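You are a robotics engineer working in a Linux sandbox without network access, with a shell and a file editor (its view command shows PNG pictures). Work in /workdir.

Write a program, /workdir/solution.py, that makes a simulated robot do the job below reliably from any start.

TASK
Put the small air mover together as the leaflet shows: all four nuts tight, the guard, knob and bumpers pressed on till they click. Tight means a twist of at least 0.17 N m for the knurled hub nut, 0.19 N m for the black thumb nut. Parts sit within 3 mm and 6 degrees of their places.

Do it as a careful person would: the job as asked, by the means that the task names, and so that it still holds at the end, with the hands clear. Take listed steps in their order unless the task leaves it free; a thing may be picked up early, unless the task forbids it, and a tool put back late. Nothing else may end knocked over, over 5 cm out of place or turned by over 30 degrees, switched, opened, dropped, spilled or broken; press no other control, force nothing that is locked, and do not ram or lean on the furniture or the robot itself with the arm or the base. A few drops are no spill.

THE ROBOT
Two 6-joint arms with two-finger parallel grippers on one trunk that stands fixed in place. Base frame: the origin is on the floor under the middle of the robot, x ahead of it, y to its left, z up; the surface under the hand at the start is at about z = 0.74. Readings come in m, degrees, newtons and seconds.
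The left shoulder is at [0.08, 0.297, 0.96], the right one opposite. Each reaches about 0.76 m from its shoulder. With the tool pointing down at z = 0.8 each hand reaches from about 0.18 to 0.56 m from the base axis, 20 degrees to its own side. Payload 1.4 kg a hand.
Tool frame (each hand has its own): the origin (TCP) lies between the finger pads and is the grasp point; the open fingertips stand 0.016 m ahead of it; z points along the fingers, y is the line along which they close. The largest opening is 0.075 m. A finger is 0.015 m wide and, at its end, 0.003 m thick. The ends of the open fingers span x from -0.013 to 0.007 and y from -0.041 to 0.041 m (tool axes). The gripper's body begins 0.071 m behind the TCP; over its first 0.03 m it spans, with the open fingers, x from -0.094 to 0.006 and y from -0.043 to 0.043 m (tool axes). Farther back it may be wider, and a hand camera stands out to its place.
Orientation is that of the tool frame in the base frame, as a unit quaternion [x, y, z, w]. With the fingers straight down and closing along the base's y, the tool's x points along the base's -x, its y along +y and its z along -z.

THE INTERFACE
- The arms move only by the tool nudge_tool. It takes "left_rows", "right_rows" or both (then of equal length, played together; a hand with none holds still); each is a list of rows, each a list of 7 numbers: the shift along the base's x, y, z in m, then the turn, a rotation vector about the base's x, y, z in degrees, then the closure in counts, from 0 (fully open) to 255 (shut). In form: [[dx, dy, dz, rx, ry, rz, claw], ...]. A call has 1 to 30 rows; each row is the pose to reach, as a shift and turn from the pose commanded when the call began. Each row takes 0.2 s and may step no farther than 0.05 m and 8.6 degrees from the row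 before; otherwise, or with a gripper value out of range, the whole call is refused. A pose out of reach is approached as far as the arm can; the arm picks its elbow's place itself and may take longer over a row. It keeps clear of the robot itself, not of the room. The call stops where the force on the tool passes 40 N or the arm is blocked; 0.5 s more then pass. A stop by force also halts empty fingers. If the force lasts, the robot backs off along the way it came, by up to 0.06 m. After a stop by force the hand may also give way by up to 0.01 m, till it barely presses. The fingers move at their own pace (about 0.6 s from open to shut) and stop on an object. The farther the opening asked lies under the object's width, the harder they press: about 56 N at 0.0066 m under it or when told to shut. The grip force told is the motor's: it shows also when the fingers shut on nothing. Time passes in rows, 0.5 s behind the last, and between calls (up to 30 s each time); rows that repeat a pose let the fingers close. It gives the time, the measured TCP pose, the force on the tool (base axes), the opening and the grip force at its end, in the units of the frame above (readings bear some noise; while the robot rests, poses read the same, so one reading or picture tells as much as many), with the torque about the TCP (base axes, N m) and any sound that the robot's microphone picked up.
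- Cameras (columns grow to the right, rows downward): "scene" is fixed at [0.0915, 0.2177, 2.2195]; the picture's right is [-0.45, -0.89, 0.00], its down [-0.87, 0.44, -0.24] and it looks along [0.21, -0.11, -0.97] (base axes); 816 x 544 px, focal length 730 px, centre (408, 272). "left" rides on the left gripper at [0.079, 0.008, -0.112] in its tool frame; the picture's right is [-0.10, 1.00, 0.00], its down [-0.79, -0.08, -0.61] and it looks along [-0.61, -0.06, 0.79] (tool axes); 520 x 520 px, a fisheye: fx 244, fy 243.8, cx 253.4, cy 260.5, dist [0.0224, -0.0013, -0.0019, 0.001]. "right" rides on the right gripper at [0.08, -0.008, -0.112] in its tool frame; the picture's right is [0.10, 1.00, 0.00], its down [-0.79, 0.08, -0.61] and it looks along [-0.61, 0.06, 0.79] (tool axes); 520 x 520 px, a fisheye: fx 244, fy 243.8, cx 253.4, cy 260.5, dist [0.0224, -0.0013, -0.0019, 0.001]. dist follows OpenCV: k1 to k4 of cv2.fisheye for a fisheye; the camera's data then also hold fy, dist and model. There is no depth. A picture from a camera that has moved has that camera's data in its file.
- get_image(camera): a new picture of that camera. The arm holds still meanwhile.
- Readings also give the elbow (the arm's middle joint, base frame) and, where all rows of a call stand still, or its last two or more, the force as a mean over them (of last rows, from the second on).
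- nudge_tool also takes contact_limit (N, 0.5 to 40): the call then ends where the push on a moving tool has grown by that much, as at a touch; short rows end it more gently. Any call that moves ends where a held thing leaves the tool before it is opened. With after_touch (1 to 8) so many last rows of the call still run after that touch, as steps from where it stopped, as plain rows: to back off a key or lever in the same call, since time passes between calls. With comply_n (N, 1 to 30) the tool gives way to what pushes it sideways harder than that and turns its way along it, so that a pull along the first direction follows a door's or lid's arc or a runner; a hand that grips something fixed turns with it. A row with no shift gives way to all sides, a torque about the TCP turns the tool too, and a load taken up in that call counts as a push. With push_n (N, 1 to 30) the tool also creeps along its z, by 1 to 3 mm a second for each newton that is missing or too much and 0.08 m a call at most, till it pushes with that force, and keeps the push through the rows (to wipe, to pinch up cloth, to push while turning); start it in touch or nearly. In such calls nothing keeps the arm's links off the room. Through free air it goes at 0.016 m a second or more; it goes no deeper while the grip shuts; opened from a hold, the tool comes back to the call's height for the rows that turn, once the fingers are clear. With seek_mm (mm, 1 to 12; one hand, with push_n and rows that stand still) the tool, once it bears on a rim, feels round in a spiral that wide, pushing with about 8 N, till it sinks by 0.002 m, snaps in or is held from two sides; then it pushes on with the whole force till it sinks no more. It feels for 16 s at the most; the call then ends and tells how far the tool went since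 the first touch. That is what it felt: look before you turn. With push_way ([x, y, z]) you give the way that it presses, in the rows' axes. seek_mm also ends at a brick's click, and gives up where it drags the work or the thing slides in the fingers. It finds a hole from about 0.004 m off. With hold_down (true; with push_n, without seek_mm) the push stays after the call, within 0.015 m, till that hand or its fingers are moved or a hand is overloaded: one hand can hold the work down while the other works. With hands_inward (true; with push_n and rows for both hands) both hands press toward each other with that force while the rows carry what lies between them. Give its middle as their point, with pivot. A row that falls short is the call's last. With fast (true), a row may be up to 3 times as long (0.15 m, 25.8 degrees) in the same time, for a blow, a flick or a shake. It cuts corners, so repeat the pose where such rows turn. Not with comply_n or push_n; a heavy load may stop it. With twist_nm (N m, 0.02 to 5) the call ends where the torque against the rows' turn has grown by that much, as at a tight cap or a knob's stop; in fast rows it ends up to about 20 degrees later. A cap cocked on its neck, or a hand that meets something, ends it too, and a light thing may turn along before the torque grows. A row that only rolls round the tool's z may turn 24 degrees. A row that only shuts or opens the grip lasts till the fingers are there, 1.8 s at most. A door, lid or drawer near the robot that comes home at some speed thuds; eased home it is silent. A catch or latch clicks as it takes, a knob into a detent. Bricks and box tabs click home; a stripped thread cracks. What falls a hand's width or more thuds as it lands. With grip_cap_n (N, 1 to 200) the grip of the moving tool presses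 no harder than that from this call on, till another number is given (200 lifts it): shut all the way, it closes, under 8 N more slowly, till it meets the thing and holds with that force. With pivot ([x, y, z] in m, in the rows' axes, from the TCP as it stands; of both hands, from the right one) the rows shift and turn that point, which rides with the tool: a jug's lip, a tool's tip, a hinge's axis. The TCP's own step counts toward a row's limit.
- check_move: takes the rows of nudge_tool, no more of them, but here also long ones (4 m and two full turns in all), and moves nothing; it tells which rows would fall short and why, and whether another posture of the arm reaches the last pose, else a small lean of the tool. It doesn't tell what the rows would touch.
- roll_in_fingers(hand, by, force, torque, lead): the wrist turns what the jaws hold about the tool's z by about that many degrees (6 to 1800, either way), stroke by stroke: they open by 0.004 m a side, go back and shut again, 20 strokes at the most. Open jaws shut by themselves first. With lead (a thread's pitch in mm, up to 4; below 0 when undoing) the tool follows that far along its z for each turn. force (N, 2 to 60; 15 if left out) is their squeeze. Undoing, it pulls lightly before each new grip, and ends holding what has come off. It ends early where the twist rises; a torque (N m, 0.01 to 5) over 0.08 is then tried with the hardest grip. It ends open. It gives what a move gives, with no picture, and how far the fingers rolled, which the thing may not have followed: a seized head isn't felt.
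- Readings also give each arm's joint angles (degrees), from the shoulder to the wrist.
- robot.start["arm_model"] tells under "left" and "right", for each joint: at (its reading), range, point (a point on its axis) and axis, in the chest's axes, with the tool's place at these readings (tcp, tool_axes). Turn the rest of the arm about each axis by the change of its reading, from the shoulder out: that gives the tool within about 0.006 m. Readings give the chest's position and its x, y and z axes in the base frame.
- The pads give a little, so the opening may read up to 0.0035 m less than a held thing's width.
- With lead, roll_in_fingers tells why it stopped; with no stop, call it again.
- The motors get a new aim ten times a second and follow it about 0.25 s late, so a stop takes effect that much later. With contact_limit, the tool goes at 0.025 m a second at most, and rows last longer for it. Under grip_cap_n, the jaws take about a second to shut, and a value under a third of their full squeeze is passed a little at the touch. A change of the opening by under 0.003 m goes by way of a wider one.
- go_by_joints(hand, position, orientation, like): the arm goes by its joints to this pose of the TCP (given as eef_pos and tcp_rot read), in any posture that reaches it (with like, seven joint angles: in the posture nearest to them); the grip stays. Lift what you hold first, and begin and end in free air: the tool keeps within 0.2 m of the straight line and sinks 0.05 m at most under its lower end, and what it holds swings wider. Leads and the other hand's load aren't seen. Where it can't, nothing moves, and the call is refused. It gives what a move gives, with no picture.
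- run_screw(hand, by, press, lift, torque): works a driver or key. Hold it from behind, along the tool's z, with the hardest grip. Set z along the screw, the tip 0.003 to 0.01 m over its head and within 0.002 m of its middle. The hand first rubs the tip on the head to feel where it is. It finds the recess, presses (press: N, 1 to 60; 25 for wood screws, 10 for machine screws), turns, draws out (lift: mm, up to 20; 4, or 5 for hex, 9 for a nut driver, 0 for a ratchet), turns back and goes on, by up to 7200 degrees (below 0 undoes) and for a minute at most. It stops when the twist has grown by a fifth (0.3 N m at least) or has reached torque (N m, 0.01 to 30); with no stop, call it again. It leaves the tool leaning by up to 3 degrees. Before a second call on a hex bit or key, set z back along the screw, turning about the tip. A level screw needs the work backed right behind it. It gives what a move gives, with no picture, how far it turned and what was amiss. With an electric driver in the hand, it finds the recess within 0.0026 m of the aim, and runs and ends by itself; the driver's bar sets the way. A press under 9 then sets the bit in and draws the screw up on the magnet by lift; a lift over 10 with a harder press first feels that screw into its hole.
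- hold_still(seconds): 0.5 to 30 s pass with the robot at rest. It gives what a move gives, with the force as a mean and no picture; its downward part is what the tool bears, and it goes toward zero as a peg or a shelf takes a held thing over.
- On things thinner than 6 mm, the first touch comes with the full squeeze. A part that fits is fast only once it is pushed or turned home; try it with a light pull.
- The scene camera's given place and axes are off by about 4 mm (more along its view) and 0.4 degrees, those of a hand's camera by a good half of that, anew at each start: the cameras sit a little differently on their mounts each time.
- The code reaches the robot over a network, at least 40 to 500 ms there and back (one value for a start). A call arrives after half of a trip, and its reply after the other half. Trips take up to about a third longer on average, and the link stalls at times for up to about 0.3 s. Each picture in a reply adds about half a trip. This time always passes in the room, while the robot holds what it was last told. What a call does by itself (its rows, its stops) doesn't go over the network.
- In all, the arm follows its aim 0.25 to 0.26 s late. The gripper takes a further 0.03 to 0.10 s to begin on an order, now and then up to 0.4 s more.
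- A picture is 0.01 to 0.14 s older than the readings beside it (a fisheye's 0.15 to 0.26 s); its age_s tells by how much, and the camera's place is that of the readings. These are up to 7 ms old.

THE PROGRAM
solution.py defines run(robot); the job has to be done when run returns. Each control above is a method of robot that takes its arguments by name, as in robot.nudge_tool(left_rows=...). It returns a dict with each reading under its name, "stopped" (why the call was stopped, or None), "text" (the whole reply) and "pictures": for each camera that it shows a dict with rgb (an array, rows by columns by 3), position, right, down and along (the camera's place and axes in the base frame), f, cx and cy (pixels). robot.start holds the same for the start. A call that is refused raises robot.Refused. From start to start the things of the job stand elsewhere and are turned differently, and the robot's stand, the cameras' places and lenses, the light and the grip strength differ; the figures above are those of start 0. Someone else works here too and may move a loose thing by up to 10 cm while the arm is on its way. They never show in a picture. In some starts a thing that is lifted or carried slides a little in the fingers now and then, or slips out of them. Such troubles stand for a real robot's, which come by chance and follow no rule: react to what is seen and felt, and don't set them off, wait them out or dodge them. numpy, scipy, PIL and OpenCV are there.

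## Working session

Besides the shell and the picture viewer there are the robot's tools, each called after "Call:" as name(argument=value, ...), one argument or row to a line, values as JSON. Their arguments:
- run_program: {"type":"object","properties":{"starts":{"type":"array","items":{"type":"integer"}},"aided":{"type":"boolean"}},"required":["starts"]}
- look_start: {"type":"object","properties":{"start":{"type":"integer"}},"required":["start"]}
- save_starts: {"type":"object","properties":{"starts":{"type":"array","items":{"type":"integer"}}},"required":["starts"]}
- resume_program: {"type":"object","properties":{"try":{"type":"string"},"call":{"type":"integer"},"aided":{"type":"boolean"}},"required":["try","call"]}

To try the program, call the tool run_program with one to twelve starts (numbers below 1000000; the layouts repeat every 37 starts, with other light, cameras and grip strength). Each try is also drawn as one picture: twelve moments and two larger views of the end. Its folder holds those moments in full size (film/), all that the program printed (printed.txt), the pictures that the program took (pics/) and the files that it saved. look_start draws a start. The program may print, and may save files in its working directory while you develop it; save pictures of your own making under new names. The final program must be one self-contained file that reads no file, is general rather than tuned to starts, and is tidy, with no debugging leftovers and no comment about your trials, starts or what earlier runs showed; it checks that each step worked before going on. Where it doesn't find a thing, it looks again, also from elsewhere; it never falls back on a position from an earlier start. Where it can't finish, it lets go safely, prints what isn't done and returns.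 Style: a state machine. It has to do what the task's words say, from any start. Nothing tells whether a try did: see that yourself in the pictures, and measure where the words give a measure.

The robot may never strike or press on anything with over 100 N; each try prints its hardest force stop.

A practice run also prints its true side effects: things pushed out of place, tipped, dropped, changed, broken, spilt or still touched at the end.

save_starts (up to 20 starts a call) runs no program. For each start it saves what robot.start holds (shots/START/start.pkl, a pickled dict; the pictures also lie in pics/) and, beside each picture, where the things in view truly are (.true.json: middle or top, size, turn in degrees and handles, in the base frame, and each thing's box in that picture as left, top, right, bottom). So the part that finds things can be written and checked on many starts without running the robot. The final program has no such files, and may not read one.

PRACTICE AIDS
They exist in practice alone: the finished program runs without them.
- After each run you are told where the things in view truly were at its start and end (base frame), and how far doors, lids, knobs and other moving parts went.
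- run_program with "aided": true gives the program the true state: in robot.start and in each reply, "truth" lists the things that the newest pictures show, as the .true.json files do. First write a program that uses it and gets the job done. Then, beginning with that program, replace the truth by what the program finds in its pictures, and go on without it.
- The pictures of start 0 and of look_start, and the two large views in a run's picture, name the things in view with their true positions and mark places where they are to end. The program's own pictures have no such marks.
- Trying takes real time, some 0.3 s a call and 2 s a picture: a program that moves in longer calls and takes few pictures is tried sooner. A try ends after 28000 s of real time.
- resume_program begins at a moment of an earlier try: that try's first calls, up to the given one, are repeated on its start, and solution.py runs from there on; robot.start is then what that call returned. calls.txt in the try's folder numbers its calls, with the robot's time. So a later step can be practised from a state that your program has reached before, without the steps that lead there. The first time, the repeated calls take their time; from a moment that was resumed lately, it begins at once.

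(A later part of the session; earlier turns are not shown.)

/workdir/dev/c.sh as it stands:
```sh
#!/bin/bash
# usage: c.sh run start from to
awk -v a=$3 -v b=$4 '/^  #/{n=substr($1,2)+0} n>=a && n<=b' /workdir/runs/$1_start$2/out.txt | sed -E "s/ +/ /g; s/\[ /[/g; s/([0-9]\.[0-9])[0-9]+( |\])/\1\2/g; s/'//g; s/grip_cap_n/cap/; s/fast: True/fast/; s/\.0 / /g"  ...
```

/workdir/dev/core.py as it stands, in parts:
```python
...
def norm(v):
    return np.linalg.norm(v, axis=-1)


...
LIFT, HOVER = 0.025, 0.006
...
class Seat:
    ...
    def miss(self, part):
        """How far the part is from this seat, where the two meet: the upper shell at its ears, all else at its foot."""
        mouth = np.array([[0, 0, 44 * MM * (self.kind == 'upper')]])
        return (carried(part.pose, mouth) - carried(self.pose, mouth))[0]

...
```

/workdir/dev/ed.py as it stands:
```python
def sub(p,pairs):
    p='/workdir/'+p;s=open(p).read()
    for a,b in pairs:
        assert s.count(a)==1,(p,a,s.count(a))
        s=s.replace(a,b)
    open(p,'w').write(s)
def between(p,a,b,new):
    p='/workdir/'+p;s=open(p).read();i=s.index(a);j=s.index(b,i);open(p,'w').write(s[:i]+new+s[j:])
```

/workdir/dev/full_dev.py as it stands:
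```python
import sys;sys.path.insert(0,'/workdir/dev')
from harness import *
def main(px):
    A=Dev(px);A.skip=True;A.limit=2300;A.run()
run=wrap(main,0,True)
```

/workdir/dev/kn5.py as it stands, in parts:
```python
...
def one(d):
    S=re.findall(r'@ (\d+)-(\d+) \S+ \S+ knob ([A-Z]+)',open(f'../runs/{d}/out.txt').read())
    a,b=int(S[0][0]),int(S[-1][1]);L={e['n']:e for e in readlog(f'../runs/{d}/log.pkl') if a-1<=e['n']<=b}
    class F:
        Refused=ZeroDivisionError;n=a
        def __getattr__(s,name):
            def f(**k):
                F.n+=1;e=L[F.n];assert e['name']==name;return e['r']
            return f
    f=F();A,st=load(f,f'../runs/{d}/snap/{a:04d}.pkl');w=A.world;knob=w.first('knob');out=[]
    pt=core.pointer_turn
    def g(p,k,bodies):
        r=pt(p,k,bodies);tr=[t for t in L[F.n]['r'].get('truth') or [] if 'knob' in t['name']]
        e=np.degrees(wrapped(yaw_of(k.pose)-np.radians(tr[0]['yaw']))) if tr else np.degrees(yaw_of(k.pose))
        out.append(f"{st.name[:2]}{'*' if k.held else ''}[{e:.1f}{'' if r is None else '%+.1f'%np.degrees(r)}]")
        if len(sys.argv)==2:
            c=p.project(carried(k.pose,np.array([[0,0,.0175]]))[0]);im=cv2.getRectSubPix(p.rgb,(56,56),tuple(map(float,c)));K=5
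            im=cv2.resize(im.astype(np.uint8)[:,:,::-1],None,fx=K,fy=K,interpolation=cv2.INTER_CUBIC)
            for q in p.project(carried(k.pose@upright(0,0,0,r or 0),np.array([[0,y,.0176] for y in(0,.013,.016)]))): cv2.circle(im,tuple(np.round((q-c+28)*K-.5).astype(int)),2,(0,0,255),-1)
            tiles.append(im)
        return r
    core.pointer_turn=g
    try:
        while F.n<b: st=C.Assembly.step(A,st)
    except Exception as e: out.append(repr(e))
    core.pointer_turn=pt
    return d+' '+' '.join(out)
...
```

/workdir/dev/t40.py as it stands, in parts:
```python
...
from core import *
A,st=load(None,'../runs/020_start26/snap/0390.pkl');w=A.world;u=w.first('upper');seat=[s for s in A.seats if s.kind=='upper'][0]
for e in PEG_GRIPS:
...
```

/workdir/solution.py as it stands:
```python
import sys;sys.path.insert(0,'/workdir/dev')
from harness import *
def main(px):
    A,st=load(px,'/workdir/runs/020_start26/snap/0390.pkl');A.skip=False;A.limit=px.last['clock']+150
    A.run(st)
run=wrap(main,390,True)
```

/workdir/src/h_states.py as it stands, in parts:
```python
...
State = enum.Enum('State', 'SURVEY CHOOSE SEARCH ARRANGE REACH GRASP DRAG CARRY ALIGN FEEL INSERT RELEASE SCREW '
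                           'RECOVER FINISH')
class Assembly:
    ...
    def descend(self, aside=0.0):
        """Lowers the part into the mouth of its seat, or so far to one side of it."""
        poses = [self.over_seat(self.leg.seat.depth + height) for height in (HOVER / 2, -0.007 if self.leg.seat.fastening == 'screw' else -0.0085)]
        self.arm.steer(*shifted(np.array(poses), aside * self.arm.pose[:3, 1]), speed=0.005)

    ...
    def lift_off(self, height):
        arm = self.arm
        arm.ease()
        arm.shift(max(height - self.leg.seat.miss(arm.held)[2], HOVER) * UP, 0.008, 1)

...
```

```bash
cd /workdir/dev; ./c.sh 021 26 448 489 | grep -v look | cut -c1-135 | head -60
```

```text
 #449 t751 r 5r [0.8 2.7 -19.0] 1d c214 -> [535.9 -166.3 869.3] F[0. 1.1 2.5] Mz0 g23.1/59 
@ 447-450 t748+3 cpu2 nut ALIGN miss [0 -0.1 12.2 ] skew [0.2 0. ] m0.85/27
 #451 t754 r 6r [-0.4 3.9 -13.6] 1d c214 -> [535.9 -163.1 859.1] F[-5.6 -2.6 6.2] Mz0 g23.1/59 
 #452 t755 r 2r [-1.7 -5.1 4.3] 1d c214 -> [536. -164.3 856.9] F[-8.9 -2. -5.7] Mz-0 g23.4/60 
 #453 t756 r 4r [0.6 0.1 15.4] 0d c214 -> [536.5 -164.5 871. ] F[5.1 1.7 -0.7] Mz-0 g23.4/59 
@ 450-453 t751+5 cpu0 nut FEEL miss [0.7 0.9 13.4] skew [0.9 0. ] m0.85/27
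 #455 t759 r 2r [1.9 3.2 -1.2] 2d c214 -> [535.4 -163.8 870.1] F[8.1 2.8 -0.1] Mz-0 g23.4/59 
 #457 t761 r 2r [-2.1 -4.6 -3.8] 2d c214 -> [535.6 -165. 869.1] F[2.7 1.3 1.6] Mz-0 g23.4/59 
@ 453-458 t756+5 cpu3 nut ALIGN miss [-0.3 0.7 11.2] skew [0.1 0. ] m0.86/28
 #459 t764 r 5r [3.9 0.2 -12.8] 1d c214 -> [536.7 -165.2 857.5] F[-5. -1.6 0.1] Mz0 g23.4/59 
 #460 t764 r 1r [-2.7 -0.8 1.3] 1d c214 -> [536.8 -165.9 858.6] F[-6.5 -2.3 -0.8] Mz-0 g23.4/59 
 #461 t766 r 4r [0.8 0.2 15.1] 1d c214 -> [537.9 -166.1 868.5] F[0.2 0.3 -2.7] Mz0 g23.4/59 
@ 458-461 t761+5 cpu0 nut INSERT miss [2.3 -0.7 10.4] skew [0.2 0. ] m0.86/28 deeper 1.6
 #463 t768 r 2r [-1.6 3 -2.4] 1d c214 -> [537.6 -164.9 871.1] F[-5.9 -2.2 -1.4] Mz0 g23.4/59 
@ 461-464 t766+2 cpu2 nut ALIGN miss [2 0 12.4] skew [0.1 0. ] m0.86/28
 #465 t771 r 5r [2.8 1.4 -14.1] 1d c214 -> [536.7 -165.4 857.5] F[0.3 -0.2 1.3] Mz0 g23.4/59 
 #466 t772 r 1r [-1.2 -1.7 4.6] 0d c214 -> [537.2 -165.8 858.1] F[-1.7 -1. -2.1] Mz-0 g23.4/59 
 #467 t773 r 4r [-1.6 -0.4 12.2] 0d c214 -> [537.2 -166. 870. ] F[-1.3 0.3 -1.8] Mz-0 g23.4/59 
@ 464-467 t768+5 cpu0 nut INSERT miss [1.7 -1 11.6 ] skew [0.2 0. ] m0.86/28 deeper 1.6
 #469 t775 r 2r [0.8 -1.7 -0.4] 1d c214 -> [534. -166.4 868.3] F[8.2 2. 0.3] Mz-0 g23.4/59 
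@ 467-470 t773+2 cpu3 nut ALIGN miss [-1.4 -0.4 10.1 ] skew [0.2 0. ] m0.86/28
 #471 t779 r 6r [0.6 -4.9 -15.6] 1d c214 -> [534.8 -173.3 861.4] F[3.2 0.4 10.9] Mz-0 g23.4/60 
 #472 t780 r 2r [-3.8 -2.2 8.4] 0d c214 -> [534.9 -173.4 863.1] F[-1.4 -0.4 -2.1] Mz-0 g23.4/59 
 #473 t781 r 3r [0.7 0.1 7.2] 0d c214 -> [535.5 -173.6 870.6] F[-3.2 0. -0.9] Mz-0 g23.4/58 
@ 470-473 t775+5 cpu0 nut FEEL miss [0.5 -8.2 12.5] skew [0.3 0. ] m0.86/28
 #475 t784 r 3r [-1.9 5.9 -4.8] 1d c214 -> [533.7 -167.1 869.1] F[-7.8 -2.9 -0.7] Mz0 g23.4/59 
 #477 t786 r 2r [-0 2.4 0.3] 0d c214 -> [533.7 -164.6 868.8] F[-9.1 -3.8 -1.4] Mz0 g23.4/58 
@ 473-478 t781+5 cpu4 nut ALIGN miss [-0.7 -0.4 10.9] skew [0.2 0. ] m0.86/25
 #479 t789 r 5r [2.7 1 -12.7 ] 1d c214 -> [531.4 -164.3 861.1] F[0.3 -0.6 11.2] Mz0 g23.4/59 
 #480 t790 r 2r [-4 -1.2 9.4] 1d c214 -> [531.6 -164.1 863.3] F[4.8 1. 0.9] Mz0 g23.4/59 
 #481 t791 r 3r [-0 -0 6. ] 0d c214 -> [531.2 -164.7 867.2] F[1.3 -1.4 -3.3] Mz0 g23.4/59 
@ 478-481 t786+5 cpu0 nut INSERT miss [-3.1 -0.9 9.5] skew [0.6 0. ] m0.86/25 deeper 0.3
 #483 t794 r 3r [2.7 2.3 -0.9] 2d c214 -> [534.8 -163.3 871.2] F[-8.2 -2. -0.8] Mz-0 g23.3/59 
 #485 t796 r 2r [4.4 -1.5 1.2] 1d c214 -> [536. -165.4 870.8] F[1.5 0.3 2. ] Mz-0 g23.3/59 
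@ 481-486 t791+5 cpu3 nut ALIGN miss [0.8 0.2 12.8] skew [0.1 0. ] m0.86/28
 #487 t798 r 5r [-0.7 -1.2 -17.2 ] 1d c214 -> [536.3 -165.9 856.2] F[0.9 0.2 4.1] Mz0 g23.3/59 
 #488 t799 r 2r [-0 -0. -1.3] 0d c214 -> [536.2 -165.6 855.9] F[1.6 -0.2 5.8] Mz-0 g23.3/59 
@ 486-489 t796+4 cpu1 nut INSERT miss [1.2 -0.2 -1.5] skew [0.2 0. ] m0.84/27 deeper 5.2
```

```bash
cd /workdir/dev; export OMP_NUM_THREADS=1 OPENBLAS_NUM_THREADS=1
cat > /tmp/e1.py <<'EOF'
from ed import *
between('src/h_states.py',"        self.descend(0.0062","        return State.ALIGN","""        arm, seat, heights = self.arm, self.leg.seat, []
        for aside in (0.0062, 0.009):
            self.descend(aside * (-1) ** len(self.blocked_at))
            heights.append(arm.read[2, 3])
            beside = norm(seat.miss(arm.held)[:2]) > 0.0042
            self.lift_off(seat.depth + HOVER)
            if beside:
                break
        self.blocked_at.append(max(heights))
""")
EOF
PYTHONPATH=. python /tmp/e1.py; python build.py
grep -H -B4 'left the tool\|thud' ../runs/*/out.txt | grep -v look | grep 'left the tool\|thud' | grep -v twist_nm | sed 's/..\/runs\///; s/\/out.txt//' | cut -c1-230
```

```text
015_start0:  #243 t506 r 19r [ 89.04 471.22 106.6 ] 59d c201.0  -> [ 499.5 -273.9  888.7] F[ 6.1 -1.  -0.3] Mz0.03 g16.0/0 STOP stopped in row 9 (right hand): the held thing left the tool; the commanded pose is now the measured on
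017_start10:  #417 t859 l 17r [-184.21 -328.42   84.91] 3d c136.0  -> [648.7 134.  975. ] F[-0.4  2.1  1.5] Mz0.03 g35.1/0 STOP stopped in row 9 (left hand): the held thing left the tool; the commanded pose is now the measured one
017_start19:  #196 t380 r 1r [-1.18 -1.38 -8.  ] 1d c195.0  -> [ 667.  -163.6  788.5] F[5.2 0.3 0. ] Mz0.01 g20.2/0 STOP stopped in row 1 (right hand): the held thing left the tool; the commanded pose is now the measured one stopp
018_start0:  #117 t217 r 12r [ 47.11 177.64  27.62] 3d c255.0  -> [404.1 -90.7 934.8] F[ 0.6 -0.9  2.1] Mz-0.07 g0.0/43 STOP stopped in row 8 (right hand): the held thing left the tool; the commanded pose is now the measured one s
018_start3:  #192 t340 r 13r [-33.43 288.81  81.05] 39d c212.0  -> [ 428.8 -329.2  791.1] F[-0.3  0.7  1.9] Mz-0.04 g12.5/0 STOP stopped in row 2 (right hand): the held thing left the tool; the commanded pose is now the measured o
018_start6:  #759 t1462 l 14r [ 141.33 -286.97  104.16] 15d c231.0  -> [534.4 -11.1 902.1] F[-5.   4.   0.2] Mz-0.01 g7.6/0 STOP stopped in row 14 (left hand): the held thing left the tool; the commanded pose is now the measured o
019_start13:  #121 t222 r 13r [-195.55  241.29   84.15] 37d c212.0  -> [ 589.9 -231.8  885.7] F[-6.1 -0.9 -1. ] Mz0.05 g12.5/0 STOP stopped in row 8 (right hand): the held thing left the tool; the commanded pose is now the measure
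020_start23:  #226 t432 r 15r [-221.53  298.95   81.21] 16d c212.0  -> [ 594.3 -172.   891.1] F[-5.4 -3.  -2.1] Mz0.02 g12.6/0 STOP stopped in row 9 (right hand): the held thing left the tool; the commanded pose is now the measure
020_start23:  #237 t449 r 13r [-215.09  225.28   83.69] 16d c212.0  -> [ 565.8 -129.4  891.4] F[-6.2 -2.9 -1.5] Mz-0.04 g12.8/0 STOP stopped in row 8 (right hand): the held thing left the tool; the commanded pose is now the measur
020_start23:  #266 t498 r 1r [ 2.66 -2.85 -7.1 ] 1d c218.0  -> [ 568.4 -638.1  779.6] F[ 3.2 -2.2 -0.1] Mz-0.01 g10.5/0 STOP stopped in row 1 (right hand): the held thing left the tool; the commanded pose is now the measured one s
```

```bash
cd /workdir; cp -r src src_v8; cp dev/full_dev.py solution.py; cp dev/core.py dev/core_022.py
```

```text
(no output)
```

Call:
run_program(
  starts=[37,40,41,44,48,49,52,54,58,61,63,64],
  aided=true,
)

```text
start 37: the program ran to its end; ended at 1531 s after 701 calls; force stops 0; side effects: none; picture: runs/022_start37/film.png
truly, at the start (base frame, m): lower fan shell middle [0.451, 0.027, 0.792], turned -90.0 degrees; rubber motor mount middle [0.372, 0.235, 0.747], turned 97.0 degrees; rubber motor mount middle [0.33, 0.488, 0.747], turned 113.0 degrees; rubber motor mount middle [0.426, 0.234, 0.747], turned 141.0 degrees; fan motor middle [0.379, -0.174, 0.771], turned -73.0 degrees; white impeller middle [0.569, -0.191, 0.754], turned 30.0 degrees; green capacitor middle [0.732, -0.371, 0.763], turned 116.0 degrees; snout grille middle [0.585, -0.335, 0.784], turned -90.0 degrees; upper fan shell middle [0.572, 0.329, 0.771], turned -85.0 degrees; knurled hub nut middle [0.319, -0.267, 0.747], turned 5.0 degrees; inlet guard middle [0.386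, -0.419, 0.753], turned 92.0 degrees; yellow speed knob middle [0.619, 0.111, 0.749], turned 24.0 degrees; black thumb nut middle [0.417, 0.49, 0.748], turned -3.0 degrees; black thumb nut middle [0.362, 0.179, 0.748], turned -93.0 degrees; black thumb nut middle [0.297, 0.062, 0.748], turned -55.0 degrees; rubber bumper middle [0.328, 0.359, 0.749], turned 121.0 degrees
truly, at the end (base frame, m): lower fan shell middle [0.411, -0.017, 0.792], turned -75.0 degrees; fan motor middle [0.438, 0.014, 0.792], turned -76.0 degrees; white impeller middle [0.428, 0.011, 0.803], turned 61.0 degrees; green capacitor middle [0.322, -0.04, 0.779], turned 114.0 degrees; snout grille middle [0.513, -0.096, 0.786], turned -75.0 degrees; upper fan shell middle [0.426, -0.012, 0.815], turned -75.0 degrees; knurled hub nut middle [0.428, 0.011, 0.819], turned -120.0 degrees; inlet guard middle [0.429, 0.012, 0.853], turned 156.0 degrees; yellow speed knob middle [0.334, -0.086, 0.783], turned -75.0 degrees; black thumb nut middle [0.327, 0.02, 0.839], turned -111.0 degrees; black thumb nut middle [0.487, 0.095, 0.839], turned -123.0 degrees; black thumb nut middle [0.446, -0.089, 0.839], turned -107.0 degrees; rubber bumper middle [0.398, 0.078, 0.841], turned 41.0 degrees; rubber bumper middle [0.501, 0.005, 0.841], turned 17.0 degrees; rubber bumper middle [0.387, -0.048, 0.841], turned -167.0 degrees
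The air mover is assembled.
@ 700-701 t1524+7 cpu0 guard FINISH 
END calls 701 real 3233 cpu 199

start 40: the program ran to its end; ended at 1580 s after 780 calls; force stops 0; side effects: none; picture: runs/022_start40/film.png
truly, at the start (base frame, m): lower fan shell middle [0.533, -0.123, 0.792], turned 88.0 degrees; rubber motor mount middle [0.54, 0.242, 0.747], turned 80.0 degrees; rubber motor mount middle [0.363, -0.094, 0.747], turned -58.0 degrees; rubber motor mount middle [0.301, -0.057, 0.747], turned -155.0 degrees; fan motor middle [0.325, -0.522, 0.771], turned -55.0 degrees; white impeller middle [0.431, -0.33, 0.754], turned 86.0 degrees; green capacitor middle [0.318, -0.391, 0.763], turned -68.0 degrees; snout grille middle [0.585, -0.485, 0.784], turned -90.0 degrees; upper fan shell middle [0.707, 0.205, 0.771], turned -3.0 degrees; knurled hub nut middle [0.318, -0.323, 0.747], turned -12.0 degrees; inlet guard middle [0.492, -0.568, 0.753], turned 81.0 degrees; yellow speed knob middle [0.372, -0.173, 0.749], turned -139.0 degrees; black thumb nut middle [0.446, 0.271, 0.748], turned 121.0 degrees; black thumb nut middle [0.351, 0.028, 0.748], turned -84.0 degrees; black thumb nut middle [0.479, 0.093, 0.748], turned 58.0 degrees; rubber bumper middle [0.36, 0.096, 0.749], turned -7.0 degrees
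truly, at the end (base frame, m): lower fan shell middle [0.397, -0.076, 0.792], turned -29.0 degrees; fan motor middle [0.394, -0.035, 0.792], turned -30.0 degrees; white impeller middle [0.389, -0.044, 0.803], turned 121.0 degrees; green capacitor middle [0.352, -0.156, 0.779], turned 7.0 degrees; snout grille middle [0.525, -0.059, 0.786], turned -29.0 degrees; upper fan shell middle [0.405, -0.062, 0.815], turned -29.0 degrees; knurled hub nut middle [0.389, -0.044, 0.819], turned -29.0 degrees; inlet guard middle [0.389, -0.044, 0.853], turned 148.0 degrees; yellow speed knob middle [0.393, -0.18, 0.783], turned -30.0 degrees; black thumb nut middle [0.312, -0.111, 0.839], turned 44.0 degrees; black thumb nut middle [0.473, -0.102, 0.839], turned -150.0 degrees; rubber bumper middle [0.445, 0.004, 0.841], turned -21.0 degrees; rubber bumper middle [0.32, -0.019, 0.841], turned -89.0 degrees; rubber bumper middle [0.403, -0.115, 0.841], turned 80.0 degrees
The air mover is assembled.
@ 779-780 t1574+6 cpu0 guard FINISH 
END calls 780 real 3445 cpu 238

start 41: the program ran to its end; ended at 2482 s after 1028 calls; force stops 1, the hardest at 40 N; side effects: none; picture: runs/022_start41/film.png
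truly, at the start (base frame, m): lower fan shell middle [0.401, -0.073, 0.792], turned -90.0 degrees; rubber motor mount middle [0.378, 0.286, 0.747], turned 150.0 degrees; rubber motor mount middle [0.307, 0.245, 0.747], turned -116.0 degrees; rubber motor mount middle [0.267, 0.267, 0.747], turned -102.0 degrees; fan motor middle [0.356, -0.27, 0.771], turned -94.0 degrees; white impeller middle [0.591, -0.276, 0.754], turned -88.0 degrees; green capacitor middle [0.34, -0.412, 0.763], turned -167.0 degrees; snout grille middle [0.535, -0.435, 0.784], turned -90.0 degrees; upper fan shell middle [0.581, 0.244, 0.771], turned -157.0 degrees; knurled hub nut middle [0.49, -0.319, 0.747], turned -119.0 degrees; inlet guard middle [0.463, -0.567, 0.753], turned 136.0 degrees; yellow speed knob middle [0.242, 0.019, 0.749], turned -49.0 degrees; black thumb nut middle [0.385, 0.169, 0.748], turned 119.0 degrees; black thumb nut middle [0.303, 0.367, 0.748], turned -140.0 degrees; black thumb nut middle [0.563, 0.04, 0.748], turned -166.0 degrees; rubber bumper middle [0.302, 0.073, 0.749], turned -6.0 degrees
truly, at the end (base frame, m): lower fan shell middle [0.4, -0.039, 0.792], turned -75.0 degrees; green capacitor middle [0.311, -0.063, 0.779], turned -126.0 degrees; snout grille middle [0.501, -0.118, 0.786], turned -75.0 degrees; upper fan shell middle [0.414, -0.035, 0.815], turned -75.0 degrees; inlet guard middle [0.463, -0.567, 0.753], turned 136.0 degrees; yellow speed knob middle [0.323, -0.108, 0.783], turned -75.0 degrees; black thumb nut middle [0.435, -0.111, 0.839], turned 76.0 degrees; black thumb nut middle [0.475, 0.073, 0.839], turned 79.0 degrees; black thumb nut middle [0.569, 0.044, 0.752], turned 124.0 degrees; rubber bumper middle [0.302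, 0.073, 0.749], turned -6.0 degrees; rubber bumper middle [0.262, 0.44, 0.749], turned 32.0 degrees; rubber bumper middle [0.425, 0.471, 0.749], turned -53.0 degrees
Not done: nut, bumper, bumper, bumper, guard
@ 1027-1028 t2476+6 cpu0 nut FINISH 
END calls 1028 real 4394 cpu 533

start 44: the program ran to its end; ended at 1473 s after 730 calls; force stops 0; side effects: none; picture: runs/022_start44/film.png
truly, at the start (base frame, m): lower fan shell middle [0.49, -0.087, 0.792], turned -94.0 degrees; rubber motor mount middle [0.327, 0.16, 0.747], turned 9.0 degrees; rubber motor mount middle [0.288, 0.238, 0.747], turned -62.0 degrees; rubber motor mount middle [0.509, 0.083, 0.747], turned 162.0 degrees; fan motor middle [0.404, -0.29, 0.771], turned 76.0 degrees; white impeller middle [0.576, -0.316, 0.754], turned 125.0 degrees; green capacitor middle [0.304, -0.468, 0.763], turned -86.0 degrees; snout grille middle [0.585, -0.435, 0.784], turned -90.0 degrees; upper fan shell middle [0.539, 0.358, 0.771], turned -73.0 degrees; knurled hub nut middle [0.301, -0.179, 0.747], turned 85.0 degrees; inlet guard middle [0.391, -0.437, 0.753], turned -89.0 degrees; yellow speed knob middle [0.439, 0.103, 0.749], turned -160.0 degrees; black thumb nut middle [0.304, 0.291, 0.748], turned -38.0 degrees; black thumb nut middle [0.586, 0.083, 0.748], turned 133.0 degrees; black thumb nut middle [0.485, 0.164, 0.748], turned 137.0 degrees; rubber bumper middle [0.372, 0.232, 0.749], turned -92.0 degrees
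truly, at the end (base frame, m): lower fan shell middle [0.405, -0.04, 0.792], turned -79.0 degrees; fan motor middle [0.421, -0.023, 0.792], turned 160.0 degrees; white impeller middle [0.424, -0.013, 0.803], turned 160.0 degrees; green capacitor middle [0.315, -0.057, 0.779], turned -40.0 degrees; snout grille middle [0.502, -0.126, 0.786], turned -78.0 degrees; upper fan shell middle [0.42, -0.037, 0.815], turned -79.0 degrees; knurled hub nut middle [0.424, -0.013, 0.819], turned 76.0 degrees; inlet guard middle [0.424, -0.014, 0.853], turned -28.0 degrees; yellow speed knob middle [0.324, -0.104, 0.783], turned -78.0 degrees; black thumb nut middle [0.324, 0.003, 0.839], turned -111.0 degrees; black thumb nut middle [0.436, -0.114, 0.839], turned 72.0 degrees; black thumb nut middle [0.488, 0.067, 0.839], turned 100.0 degrees; rubber bumper middle [0.398, 0.054, 0.841], turned -140.0 degrees; rubber bumper middle [0.378, -0.07, 0.841], turned -169.0 degrees; rubber bumper middle [0.496, -0.025, 0.841], turned 74.0 degrees
The air mover is assembled.
@ 729-730 t1467+6 cpu0 guard FINISH 
END calls 730 real 3199 cpu 221

start 48: the program ran to its end; ended at 1338 s after 688 calls; force stops 0; side effects: none; picture: runs/022_start48/film.png
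truly, at the start (base frame, m): lower fan shell middle [0.421, -0.086, 0.792], turned -87.0 degrees; rubber motor mount middle [0.385, 0.353, 0.747], turned -44.0 degrees; rubber motor mount middle [0.243, 0.414, 0.747], turned -84.0 degrees; rubber motor mount middle [0.479, 0.094, 0.747], turned 65.0 degrees; fan motor middle [0.355, -0.283, 0.771], turned 76.0 degrees; white impeller middle [0.518, -0.302, 0.754], turned 84.0 degrees; green capacitor middle [0.251, -0.415, 0.763], turned -12.0 degrees; snout grille middle [0.535, -0.435, 0.784], turned -90.0 degrees; upper fan shell middle [0.661, 0.313, 0.771], turned 95.0 degrees; knurled hub nut middle [0.409, -0.407, 0.747], turned 136.0 degrees; inlet guard middle [0.365, -0.552, 0.753], turned 53.0 degrees; yellow speed knob middle [0.289, 0.359, 0.749], turned 1.0 degrees; black thumb nut middle [0.486, 0.183, 0.748], turned -95.0 degrees; black thumb nut middle [0.287, 0.075, 0.748], turned 82.0 degrees; black thumb nut middle [0.249, -0.069, 0.748], turned -179.0 degrees; rubber bumper middle [0.426, 0.415, 0.749], turned -83.0 degrees
truly, at the end (base frame, m): lower fan shell middle [0.383, -0.04, 0.792], turned -56.0 degrees; fan motor middle [0.381, -0.003, 0.792], turned 63.0 degrees; white impeller middle [0.39, -0.009, 0.803], turned 143.0 degrees; green capacitor middle [0.307, -0.091, 0.779], turned 91.0 degrees; snout grille middle [0.505, -0.083, 0.786], turned -56.0 degrees; upper fan shell middle [0.395, -0.031, 0.815], turned -56.0 degrees; knurled hub nut middle [0.391, -0.008, 0.819], turned -164.0 degrees; inlet guard middle [0.39, -0.008, 0.853], turned 138.0 degrees; yellow speed knob middle [0.333, -0.131, 0.783], turned -56.0 degrees; black thumb nut middle [0.419, 0.09, 0.839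], turned -162.0 degrees; black thumb nut middle [0.291, -0.032, 0.839], turned -44.0 degrees; black thumb nut middle [0.44, -0.098, 0.839], turned 118.0 degrees; rubber bumper middle [0.37, -0.078, 0.841], turned 175.0 degrees; rubber bumper middle [0.34, 0.045, 0.841], turned -155.0 degrees; rubber bumper middle [0.461, 0.01, 0.841], turned 170.0 degrees
The air mover is assembled.
@ 687-688 t1332+6 cpu0 guard FINISH 
END calls 688 real 2909 cpu 197

start 49: the program ran to its end; ended at 1492 s after 772 calls; force stops 0; side effects: none; picture: runs/022_start49/film.png
truly, at the start (base frame, m): lower fan shell middle [0.589, -0.16, 0.792], turned 72.0 degrees; rubber motor mount middle [0.431, 0.219, 0.747], turned -163.0 degrees; rubber motor mount middle [0.481, 0.2, 0.747], turned 26.0 degrees; rubber motor mount middle [0.486, 0.094, 0.747], turned -89.0 degrees; fan motor middle [0.469, -0.398, 0.771], turned 0.0 degrees; white impeller middle [0.651, -0.41, 0.754], turned -23.0 degrees; green capacitor middle [0.399, -0.313, 0.763], turned 67.0 degrees; snout grille middle [0.685, -0.535, 0.784], turned -90.0 degrees; upper fan shell middle [0.726, 0.192, 0.771], turned 17.0 degrees; knurled hub nut middle [0.421, -0.578, 0.747], turned 110.0 degrees; inlet guard middle [0.565, -0.592, 0.753], turned 60.0 degrees; yellow speed knob middle [0.415, -0.224, 0.749], turned 93.0 degrees; black thumb nut middle [0.401, 0.096, 0.748], turned 16.0 degrees; black thumb nut middle [0.539, 0.274, 0.748], turned 75.0 degrees; black thumb nut middle [0.379, -0.119, 0.748], turned -69.0 degrees; rubber bumper middle [0.604, 0.03, 0.749], turned 25.0 degrees
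truly, at the end (base frame, m): lower fan shell middle [0.456, -0.092, 0.792], turned -37.0 degrees; white impeller middle [0.452, -0.059, 0.803], turned 4.0 degrees; green capacitor middle [0.4, -0.165, 0.779], turned 97.0 degrees; snout grille middle [0.586, -0.091, 0.786], turned -37.0 degrees; upper fan shell middle [0.465, -0.079, 0.815], turned -36.0 degrees; knurled hub nut middle [0.452, -0.059, 0.819], turned 90.0 degrees; inlet guard middle [0.452, -0.059, 0.853], turned 124.0 degrees; yellow speed knob middle [0.439, -0.194, 0.783], turned -36.0 degrees; black thumb nut middle [0.528, -0.127, 0.839], turned -86.0 degrees; black thumb nut middle [0.446, 0.043, 0.839], turned 15.0 degrees; black thumb nut middle [0.367, -0.115, 0.839], turned -103.0 degrees; rubber bumper middle [0.513, -0.018, 0.841], turned 78.0 degrees; rubber bumper middle [0.457, -0.132, 0.841], turned 123.0 degrees; rubber bumper middle [0.387, -0.026, 0.841], turned 163.0 degrees
The air mover is assembled.
@ 771-772 t1486+6 cpu0 guard FINISH 
END calls 772 real 3132 cpu 221

start 52: the program ran to its end; ended at 602 s after 294 calls; force stops 0; side effects: none; picture: runs/022_start52/film.png
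truly, at the start (base frame, m): lower fan shell middle [0.527, -0.033, 0.792], turned 178.0 degrees; rubber motor mount middle [0.351, 0.535, 0.747], turned 79.0 degrees; rubber motor mount middle [0.385, 0.381, 0.747], turned -66.0 degrees; rubber motor mount middle [0.326, 0.009, 0.747], turned 171.0 degrees; fan motor middle [0.411, -0.273, 0.771], turned 80.0 degrees; white impeller middle [0.568, -0.271, 0.754], turned -79.0 degrees; green capacitor middle [0.327, -0.391, 0.763], turned -67.0 degrees; snout grille middle [0.585, -0.385, 0.784], turned -90.0 degrees; upper fan shell middle [0.63, 0.396, 0.771], turned 161.0 degrees; knurled hub nut middle [0.315, -0.208, 0.747], turned -92.0 degrees; inlet guard middle [0.435, -0.458, 0.753], turned -176.0 degrees; yellow speed knob middle [0.312, 0.108, 0.749], turned 14.0 degrees; black thumb nut middle [0.366, 0.104, 0.748], turned 43.0 degrees; black thumb nut middle [0.37, 0.298, 0.748], turned -13.0 degrees; black thumb nut middle [0.446, 0.252, 0.748], turned 53.0 degrees; rubber bumper middle [0.454, 0.404, 0.749], turned 56.0 degrees
truly, at the end (base frame, m): lower fan shell middle [0.408, -0.027, 0.792], turned -93.0 degrees; rubber motor mount middle [0.414, 0.032, 0.754], turned -118.0 degrees; rubber motor mount middle [0.474, -0.008, 0.754], turned 175.0 degrees; fan motor middle [0.411, -0.273, 0.771], turned 80.0 degrees; white impeller middle [0.568, -0.271, 0.754], turned -79.0 degrees; green capacitor middle [0.327, -0.391, 0.763], turned -67.0 degrees; snout grille middle [0.585, -0.385, 0.784], turned -90.0 degrees; upper fan shell middle [0.63, 0.396, 0.771], turned 161.0 degrees; knurled hub nut middle [0.315, -0.208, 0.747], turned -92.0 degrees; inlet guard middle [0.435, -0.458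, 0.753], turned -176.0 degrees; yellow speed knob middle [0.312, 0.108, 0.749], turned 14.0 degrees; black thumb nut middle [0.366, 0.104, 0.748], turned 43.0 degrees; black thumb nut middle [0.37, 0.298, 0.748], turned -13.0 degrees; black thumb nut middle [0.446, 0.252, 0.748], turned 53.0 degrees; rubber bumper middle [0.454, 0.404, 0.749], turned 56.0 degrees; rubber bumper middle [0.476, 0.181, 0.749], turned -75.0 degrees
Not done: mount, motor, impeller, hub nut, knob, capacitor, grille, upper, nut, nut, nut, bumper, bumper, bumper, guard
@ 293-294 t599+3 cpu0 mount FINISH 
END calls 294 real 976 cpu 132

start 54: the program ran to its end; ended at 1501 s after 697 calls; force stops 0; side effects: none; picture: runs/022_start54/film.png
truly, at the start (base frame, m): lower fan shell middle [0.521, 0.031, 0.792], turned -89.0 degrees; rubber motor mount middle [0.43, 0.527, 0.747], turned 3.0 degrees; rubber motor mount middle [0.396, 0.396, 0.747], turned -25.0 degrees; rubber motor mount middle [0.441, 0.566, 0.747], turned -91.0 degrees; fan motor middle [0.412, -0.251, 0.771], turned -135.0 degrees; white impeller middle [0.646, -0.206, 0.754], turned 121.0 degrees; green capacitor middle [0.525, -0.304, 0.763], turned 81.0 degrees; snout grille middle [0.635, -0.335, 0.784], turned -90.0 degrees; upper fan shell middle [0.631, 0.355, 0.771], turned 83.0 degrees; knurled hub nut middle [0.357, -0.042, 0.747], turned 167.0 degrees; inlet guard middle [0.503, -0.399, 0.753], turned -177.0 degrees; yellow speed knob middle [0.482, 0.33, 0.749], turned -67.0 degrees; black thumb nut middle [0.617, 0.194, 0.748], turned 89.0 degrees; black thumb nut middle [0.477, 0.382, 0.748], turned 106.0 degrees; black thumb nut middle [0.333, 0.344, 0.748], turned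 33.0 degrees; rubber bumper middle [0.481, 0.188, 0.749], turned 9.0 degrees
truly, at the end (base frame, m): lower fan shell middle [0.428, 0.012, 0.792], turned -57.0 degrees; fan motor middle [0.445, 0.05, 0.792], turned -58.0 degrees; white impeller middle [0.436, 0.044, 0.803], turned 176.0 degrees; green capacitor middle [0.35, -0.037, 0.779], turned 134.0 degrees; snout grille middle [0.55, -0.034, 0.786], turned -58.0 degrees; upper fan shell middle [0.44, 0.019, 0.815], turned -58.0 degrees; knurled hub nut middle [0.436, 0.044, 0.819], turned -179.0 degrees; inlet guard middle [0.435, 0.043, 0.853], turned -116.0 degrees; yellow speed knob middle [0.376, -0.078, 0.783], turned -58.0 degrees; black thumb nut middle [0.483, -0.047, 0.839], turned 29.0 degrees; black thumb nut middle [0.467, 0.141, 0.839], turned 39.0 degrees; black thumb nut middle [0.336, 0.021, 0.839], turned -62.0 degrees; rubber bumper middle [0.386, 0.097, 0.841], turned -75.0 degrees; rubber bumper middle [0.507, 0.059, 0.841], turned -174.0 degrees; rubber bumper middle [0.414, -0.026, 0.841], turned -36.0 degrees
The air mover is assembled.
@ 696-697 t1494+7 cpu0 guard FINISH 
END calls 697 real 3142 cpu 202

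start 58: the program ran to its end; ended at 1637 s after 780 calls; force stops 0; side effects: none; picture: runs/022_start58/film.png
truly, at the start (base frame, m): lower fan shell middle [0.479, -0.074, 0.792], turned 7.0 degrees; rubber motor mount middle [0.417, 0.124, 0.747], turned -179.0 degrees; rubber motor mount middle [0.393, 0.276, 0.747], turned 144.0 degrees; rubber motor mount middle [0.391, 0.377, 0.747], turned -148.0 degrees; fan motor middle [0.466, -0.316, 0.771], turned -37.0 degrees; white impeller middle [0.622, -0.303, 0.754], turned 4.0 degrees; green capacitor middle [0.444, -0.429, 0.763], turned -43.0 degrees; snout grille middle [0.635, -0.435, 0.784], turned -90.0 degrees; upper fan shell middle [0.576, 0.237, 0.771], turned -90.0 degrees; knurled hub nut middle [0.37, -0.281, 0.747], turned 104.0 degrees; inlet guard middle [0.593, -0.548, 0.753], turned 20.0 degrees; yellow speed knob middle [0.394, 0.327, 0.749], turned -61.0 degrees; black thumb nut middle [0.406, 0.19, 0.748], turned -46.0 degrees; black thumb nut middle [0.539, 0.091, 0.748], turned 50.0 degrees; black thumb nut middle [0.368, 0.117, 0.748], turned -100.0 degrees; rubber bumper middle [0.338, 0.427, 0.749], turned -10.0 degrees
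truly, at the end (base frame, m): lower fan shell middle [0.37, -0.071, 0.792], turned -55.0 degrees; fan motor middle [0.368, -0.034, 0.792], turned 65.0 degrees; white impeller middle [0.377, -0.038, 0.803], turned 72.0 degrees; green capacitor middle [0.295, -0.124, 0.779], turned 8.0 degrees; snout grille middle [0.494, -0.111, 0.786], turned -55.0 degrees; upper fan shell middle [0.383, -0.062, 0.815], turned -55.0 degrees; knurled hub nut middle [0.377, -0.039, 0.819], turned 100.0 degrees; inlet guard middle [0.377, -0.039, 0.853], turned 86.0 degrees; yellow speed knob middle [0.323, -0.163, 0.783], turned -55.0 degrees; black thumb nut middle [0.278, -0.066, 0.839], turned -103.0 degrees; black thumb nut middle [0.428, -0.127, 0.839], turned 4.0 degrees; black thumb nut middle [0.403, 0.06, 0.839], turned 120.0 degrees; rubber bumper middle [0.359, -0.11, 0.841], turned -135.0 degrees; rubber bumper middle [0.448, -0.02, 0.841], turned 4.0 degrees; rubber bumper middle [0.325, 0.012, 0.841], turned -9.0 degrees
The air mover is assembled.
@ 779-780 t1631+6 cpu0 guard FINISH 
END calls 780 real 3507 cpu 298

start 61: the program ran to its end; ended at 862 s after 410 calls; force stops 0; side effects: none; picture: runs/022_start61/film.png
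truly, at the start (base frame, m): lower fan shell middle [0.558, -0.07, 0.792], turned -88.0 degrees; rubber motor mount middle [0.412, 0.298, 0.747], turned 111.0 degrees; rubber motor mount middle [0.409, -0.041, 0.747], turned 130.0 degrees; rubber motor mount middle [0.61, 0.412, 0.747], turned 162.0 degrees; fan motor middle [0.499, -0.305, 0.771], turned 162.0 degrees; white impeller middle [0.665, -0.283, 0.754], turned -2.0 degrees; green capacitor middle [0.469, -0.218, 0.763], turned 167.0 degrees; snout grille middle [0.685, -0.435, 0.784], turned -90.0 degrees; upper fan shell middle [0.639, 0.228, 0.771], turned -92.0 degrees; knurled hub nut middle [0.763, -0.384, 0.747], turned -13.0 degrees; inlet guard middle [0.544, -0.451, 0.753], turned 173.0 degrees; yellow speed knob middle [0.467, 0.224, 0.749], turned -85.0 degrees; black thumb nut middle [0.535, 0.48, 0.748], turned 4.0 degrees; black thumb nut middle [0.492, 0.08, 0.748], turned 51.0 degrees; black thumb nut middle [0.403, 0.15, 0.748], turned 0.0 degrees; rubber bumper middle [0.441, 0.082, 0.749], turned 8.0 degrees
truly, at the end (base frame, m): lower fan shell middle [0.489, -0.079, 0.792], turned -30.0 degrees; rubber motor mount middle [0.439, -0.047, 0.754], turned 66.0 degrees; rubber motor mount middle [0.503, -0.084, 0.754], turned 113.0 degrees; fan motor middle [0.487, -0.056, 0.792], turned -150.0 degrees; white impeller middle [0.625, -0.204, 0.754], turned -17.0 degrees; green capacitor middle [0.428, -0.229, 0.763], turned 157.0 degrees; snout grille middle [0.685, -0.435, 0.784], turned -90.0 degrees; upper fan shell middle [0.639, 0.228, 0.771], turned -92.0 degrees; knurled hub nut middle [0.763, -0.384, 0.747], turned -13.0 degrees; inlet guard middle [0.544, -0.451, 0.753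], turned 173.0 degrees; yellow speed knob middle [0.467, 0.224, 0.749], turned -85.0 degrees; black thumb nut middle [0.535, 0.48, 0.748], turned 4.0 degrees; black thumb nut middle [0.492, 0.08, 0.748], turned 51.0 degrees; black thumb nut middle [0.403, 0.15, 0.748], turned 0.0 degrees; rubber bumper middle [0.441, 0.082, 0.749], turned 8.0 degrees; rubber bumper middle [0.486, 0.142, 0.749], turned -82.0 degrees
Not done: impeller, hub nut, knob, capacitor, grille, upper, nut, nut, nut, bumper, bumper, bumper, guard
@ 409-410 t859+3 cpu0 impeller FINISH 
END calls 410 real 1398 cpu 186

start 63: the program ran to its end; ended at 1518 s after 847 calls; force stops 0; side effects: none; picture: runs/022_start63/film.png
truly, at the start (base frame, m): lower fan shell middle [0.583, -0.147, 0.792], turned 10.0 degrees; rubber motor mount middle [0.512, 0.101, 0.747], turned 7.0 degrees; rubber motor mount middle [0.492, 0.175, 0.747], turned 63.0 degrees; rubber motor mount middle [0.578, 0.045, 0.747], turned -12.0 degrees; fan motor middle [0.47, -0.366, 0.771], turned -75.0 degrees; white impeller middle [0.638, -0.425, 0.754], turned -62.0 degrees; green capacitor middle [0.407, -0.479, 0.763], turned -17.0 degrees; snout grille middle [0.685, -0.535, 0.784], turned -90.0 degrees; upper fan shell middle [0.759, 0.192, 0.771], turned 103.0 degrees; knurled hub nut middle [0.416, -0.636, 0.747], turned 127.0 degrees; inlet guard middle [0.604, -0.659, 0.753], turned 124.0 degrees; yellow speed knob middle [0.42, 0.213, 0.749], turned 138.0 degrees; black thumb nut middle [0.434, 0.06, 0.748], turned -17.0 degrees; black thumb nut middle [0.398, -0.043, 0.748], turned -125.0 degrees; black thumb nut middle [0.42, -0.157, 0.748], turned -157.0 degrees; rubber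 bumper middle [0.463, 0.304, 0.749], turned -111.0 degrees
truly, at the end (base frame, m): lower fan shell middle [0.468, -0.127, 0.792], turned -36.0 degrees; white impeller middle [0.464, -0.094, 0.803], turned -33.0 degrees; green capacitor middle [0.414, -0.201, 0.779], turned 62.0 degrees; snout grille middle [0.598, -0.125, 0.786], turned -36.0 degrees; upper fan shell middle [0.477, -0.114, 0.815], turned -36.0 degrees; inlet guard middle [0.464, -0.094, 0.853], turned 176.0 degrees; yellow speed knob middle [0.452, -0.229, 0.783], turned -35.0 degrees; black thumb nut middle [0.458, 0.008, 0.839], turned 175.0 degrees; black thumb nut middle [0.38, -0.151, 0.839], turned -103.0 degrees; black thumb nut middle [0.541, -0.161, 0.839], turned 168.0 degrees; rubber bumper middle [0.469, -0.167, 0.841], turned -72.0 degrees; rubber bumper middle [0.398, -0.062, 0.841], turned 30.0 degrees; rubber bumper middle [0.525, -0.053, 0.841], turned -112.0 degrees
The air mover is assembled.
@ 846-847 t1512+6 cpu0 guard FINISH 
END calls 847 real 3380 cpu 261

start 64: the program ran to its end; ended at 1368 s after 743 calls; force stops 0; side effects: none; picture: runs/022_start64/film.png
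truly, at the start (base frame, m): lower fan shell middle [0.42, -0.17, 0.792], turned -97.0 degrees; rubber motor mount middle [0.328, 0.03, 0.747], turned 73.0 degrees; rubber motor mount middle [0.374, 0.209, 0.747], turned -9.0 degrees; rubber motor mount middle [0.489, 0.31, 0.747], turned -11.0 degrees; fan motor middle [0.319, -0.448, 0.771], turned 167.0 degrees; white impeller middle [0.541, -0.385, 0.754], turned -89.0 degrees; green capacitor middle [0.434, -0.658, 0.763], turned -36.0 degrees; snout grille middle [0.585, -0.535, 0.784], turned -90.0 degrees; upper fan shell middle [0.526, 0.137, 0.771], turned -90.0 degrees; knurled hub nut middle [0.524, -0.658, 0.747], turned 87.0 degrees; inlet guard middle [0.459, -0.54, 0.753], turned -87.0 degrees; yellow speed knob middle [0.384, 0.055, 0.749], turned 98.0 degrees; black thumb nut middle [0.538, -0.007, 0.748], turned 1.0 degrees; black thumb nut middle [0.328, 0.161, 0.748], turned -90.0 degrees; black thumb nut middle [0.584, -0.061, 0.748], turned 132.0 degrees; rubber bumper middle [0.341, 0.102, 0.749], turned -134.0 degrees
truly, at the end (base frame, m): lower fan shell middle [0.396, -0.103, 0.792], turned -64.0 degrees; fan motor middle [0.407, -0.082, 0.792], turned 175.0 degrees; white impeller middle [0.408, -0.072, 0.803], turned -34.0 degrees; green capacitor middle [0.314, -0.143, 0.779], turned 25.0 degrees; snout grille middle [0.512, -0.161, 0.786], turned -64.0 degrees; upper fan shell middle [0.41, -0.096, 0.815], turned -64.0 degrees; knurled hub nut middle [0.408, -0.072, 0.819], turned 138.0 degrees; inlet guard middle [0.408, -0.072, 0.853], turned -21.0 degrees; yellow speed knob middle [0.335, -0.186, 0.783], turned -64.0 degrees; black thumb nut middle [0.449, 0.021, 0.839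], turned -69.0 degrees; black thumb nut middle [0.307, -0.083, 0.839], turned -145.0 degrees; black thumb nut middle [0.445, -0.167, 0.839], turned 88.0 degrees; rubber bumper middle [0.481, -0.064, 0.841], turned -154.0 degrees; rubber bumper middle [0.379, -0.139, 0.841], turned 78.0 degrees; rubber bumper middle [0.365, -0.013, 0.841], turned -103.0 degrees
The air mover is assembled.
@ 742-743 t1363+6 cpu0 guard FINISH 
END calls 743 real 2919 cpu 226
```

```bash
cd /workdir/dev; for s in 37 40 41 44 48 49 52 54 58 61 63 64; do echo "== $s"; grep -v '^ *#\|^@' ../runs/022_start$s/out.txt | cut -c1-110 | uniq -c | head -24; done; grep -H 'left the tool\|thud\|force' ../runs/022*/out.txt | grep STOP | grep -v twist_nm | sed 's/..\/runs\///; s/\/out.txt//' | cut -c1-200
```

```text
== 37
      1 motor, carry: the right arm was stopped on its way
      1 The air mover is assembled.
      1 END calls 701 real 3233 cpu 199
== 40
      1 mount, grasp: the part is not between the fingers
      1 The air mover is assembled.
      1 END calls 780 real 3445 cpu 238
== 41
      1 nut, grasp: the part is not between the fingers
      1 Not done: nut, bumper, bumper, bumper, guard
      1 END calls 1028 real 4394 cpu 533
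== 44
      1 The air mover is assembled.
      1 END calls 730 real 3199 cpu 221
== 48
      1 The air mover is assembled.
      1 END calls 688 real 2909 cpu 197
== 49
      1 The air mover is assembled.
      1 END calls 772 real 3132 cpu 221
== 52
      1 mount, carry: the left arm was stopped on its way
      2 mount, search: the mount is not to be found
      1 Not done: mount, motor, impeller, hub nut, knob, capacitor, grille, upper, nut, nut, nut, bumper, bumper, bump
      1 END calls 294 real 976 cpu 132
== 54
      1 The air mover is assembled.
      1 END calls 697 real 3142 cpu 202
== 58
      1 bumper, choose: no hand can take the part to its seat
      1 The air mover is assembled.
      1 END calls 780 real 3507 cpu 298
== 61
      2 impeller, carry: the right arm was stopped on its way
      2 impeller, search: the impeller is not to be found
      1 Not done: impeller, hub nut, knob, capacitor, grille, upper, nut, nut, nut, bumper, bumper, bumper, guard
      1 END calls 410 real 1398 cpu 186
== 63
      1 The air mover is assembled.
      1 END calls 847 real 3380 cpu 261
== 64
      1 The air mover is assembled.
      1 END calls 743 real 2919 cpu 226
022_start37:  #118 t247 r 12r [ 61.21 189.43  27.86] 4d c255.0  -> [421.7 -83.9 918.5] F[3.6 1.6 0.8] Mz-0.01 g0.1/38 STOP stopped in row 8 (right hand): the held thing left the tool; the commanded po
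022_start41:  #57 t132 l 1r [0. 0. 0.] 0d c231.0 {'grip_cap_n': 200} -> [377.3 287.1 758.9] F[-2.2  0.9  2.6] Mz0.01 g17.9/50 STOP stopped in row 1 (left hand): the force on the tool passed its limit 
022_start52:  #106 t200 l 23r [  58.2  -594.72   29.93] 9d c231.0  -> [459.  389.3 825.4] F[ 3.3  4.2 -2.4] Mz0.14 g7.2/0 STOP stopped in row 9 (left hand): the held thing left the tool; the commanded
022_start61:  #181 t353 r 14r [-180.45  242.78   81.45] 23d c212.0  -> [ 590.4 -128.   920.5] F[-5.3 -2.9 -0.8] Mz-0.02 g12.5/0 STOP stopped in row 9 (right hand): the held thing left the tool; the co
022_start61:  #198 t384 r 13r [-163.15  182.15   81.46] 15d c212.0  -> [491.6 -46.9 912.5] F[ 0.7  0.6 -1.1] Mz-0.02 g12.5/0 STOP stopped in row 12 (right hand): the held thing left the tool; the comm
```

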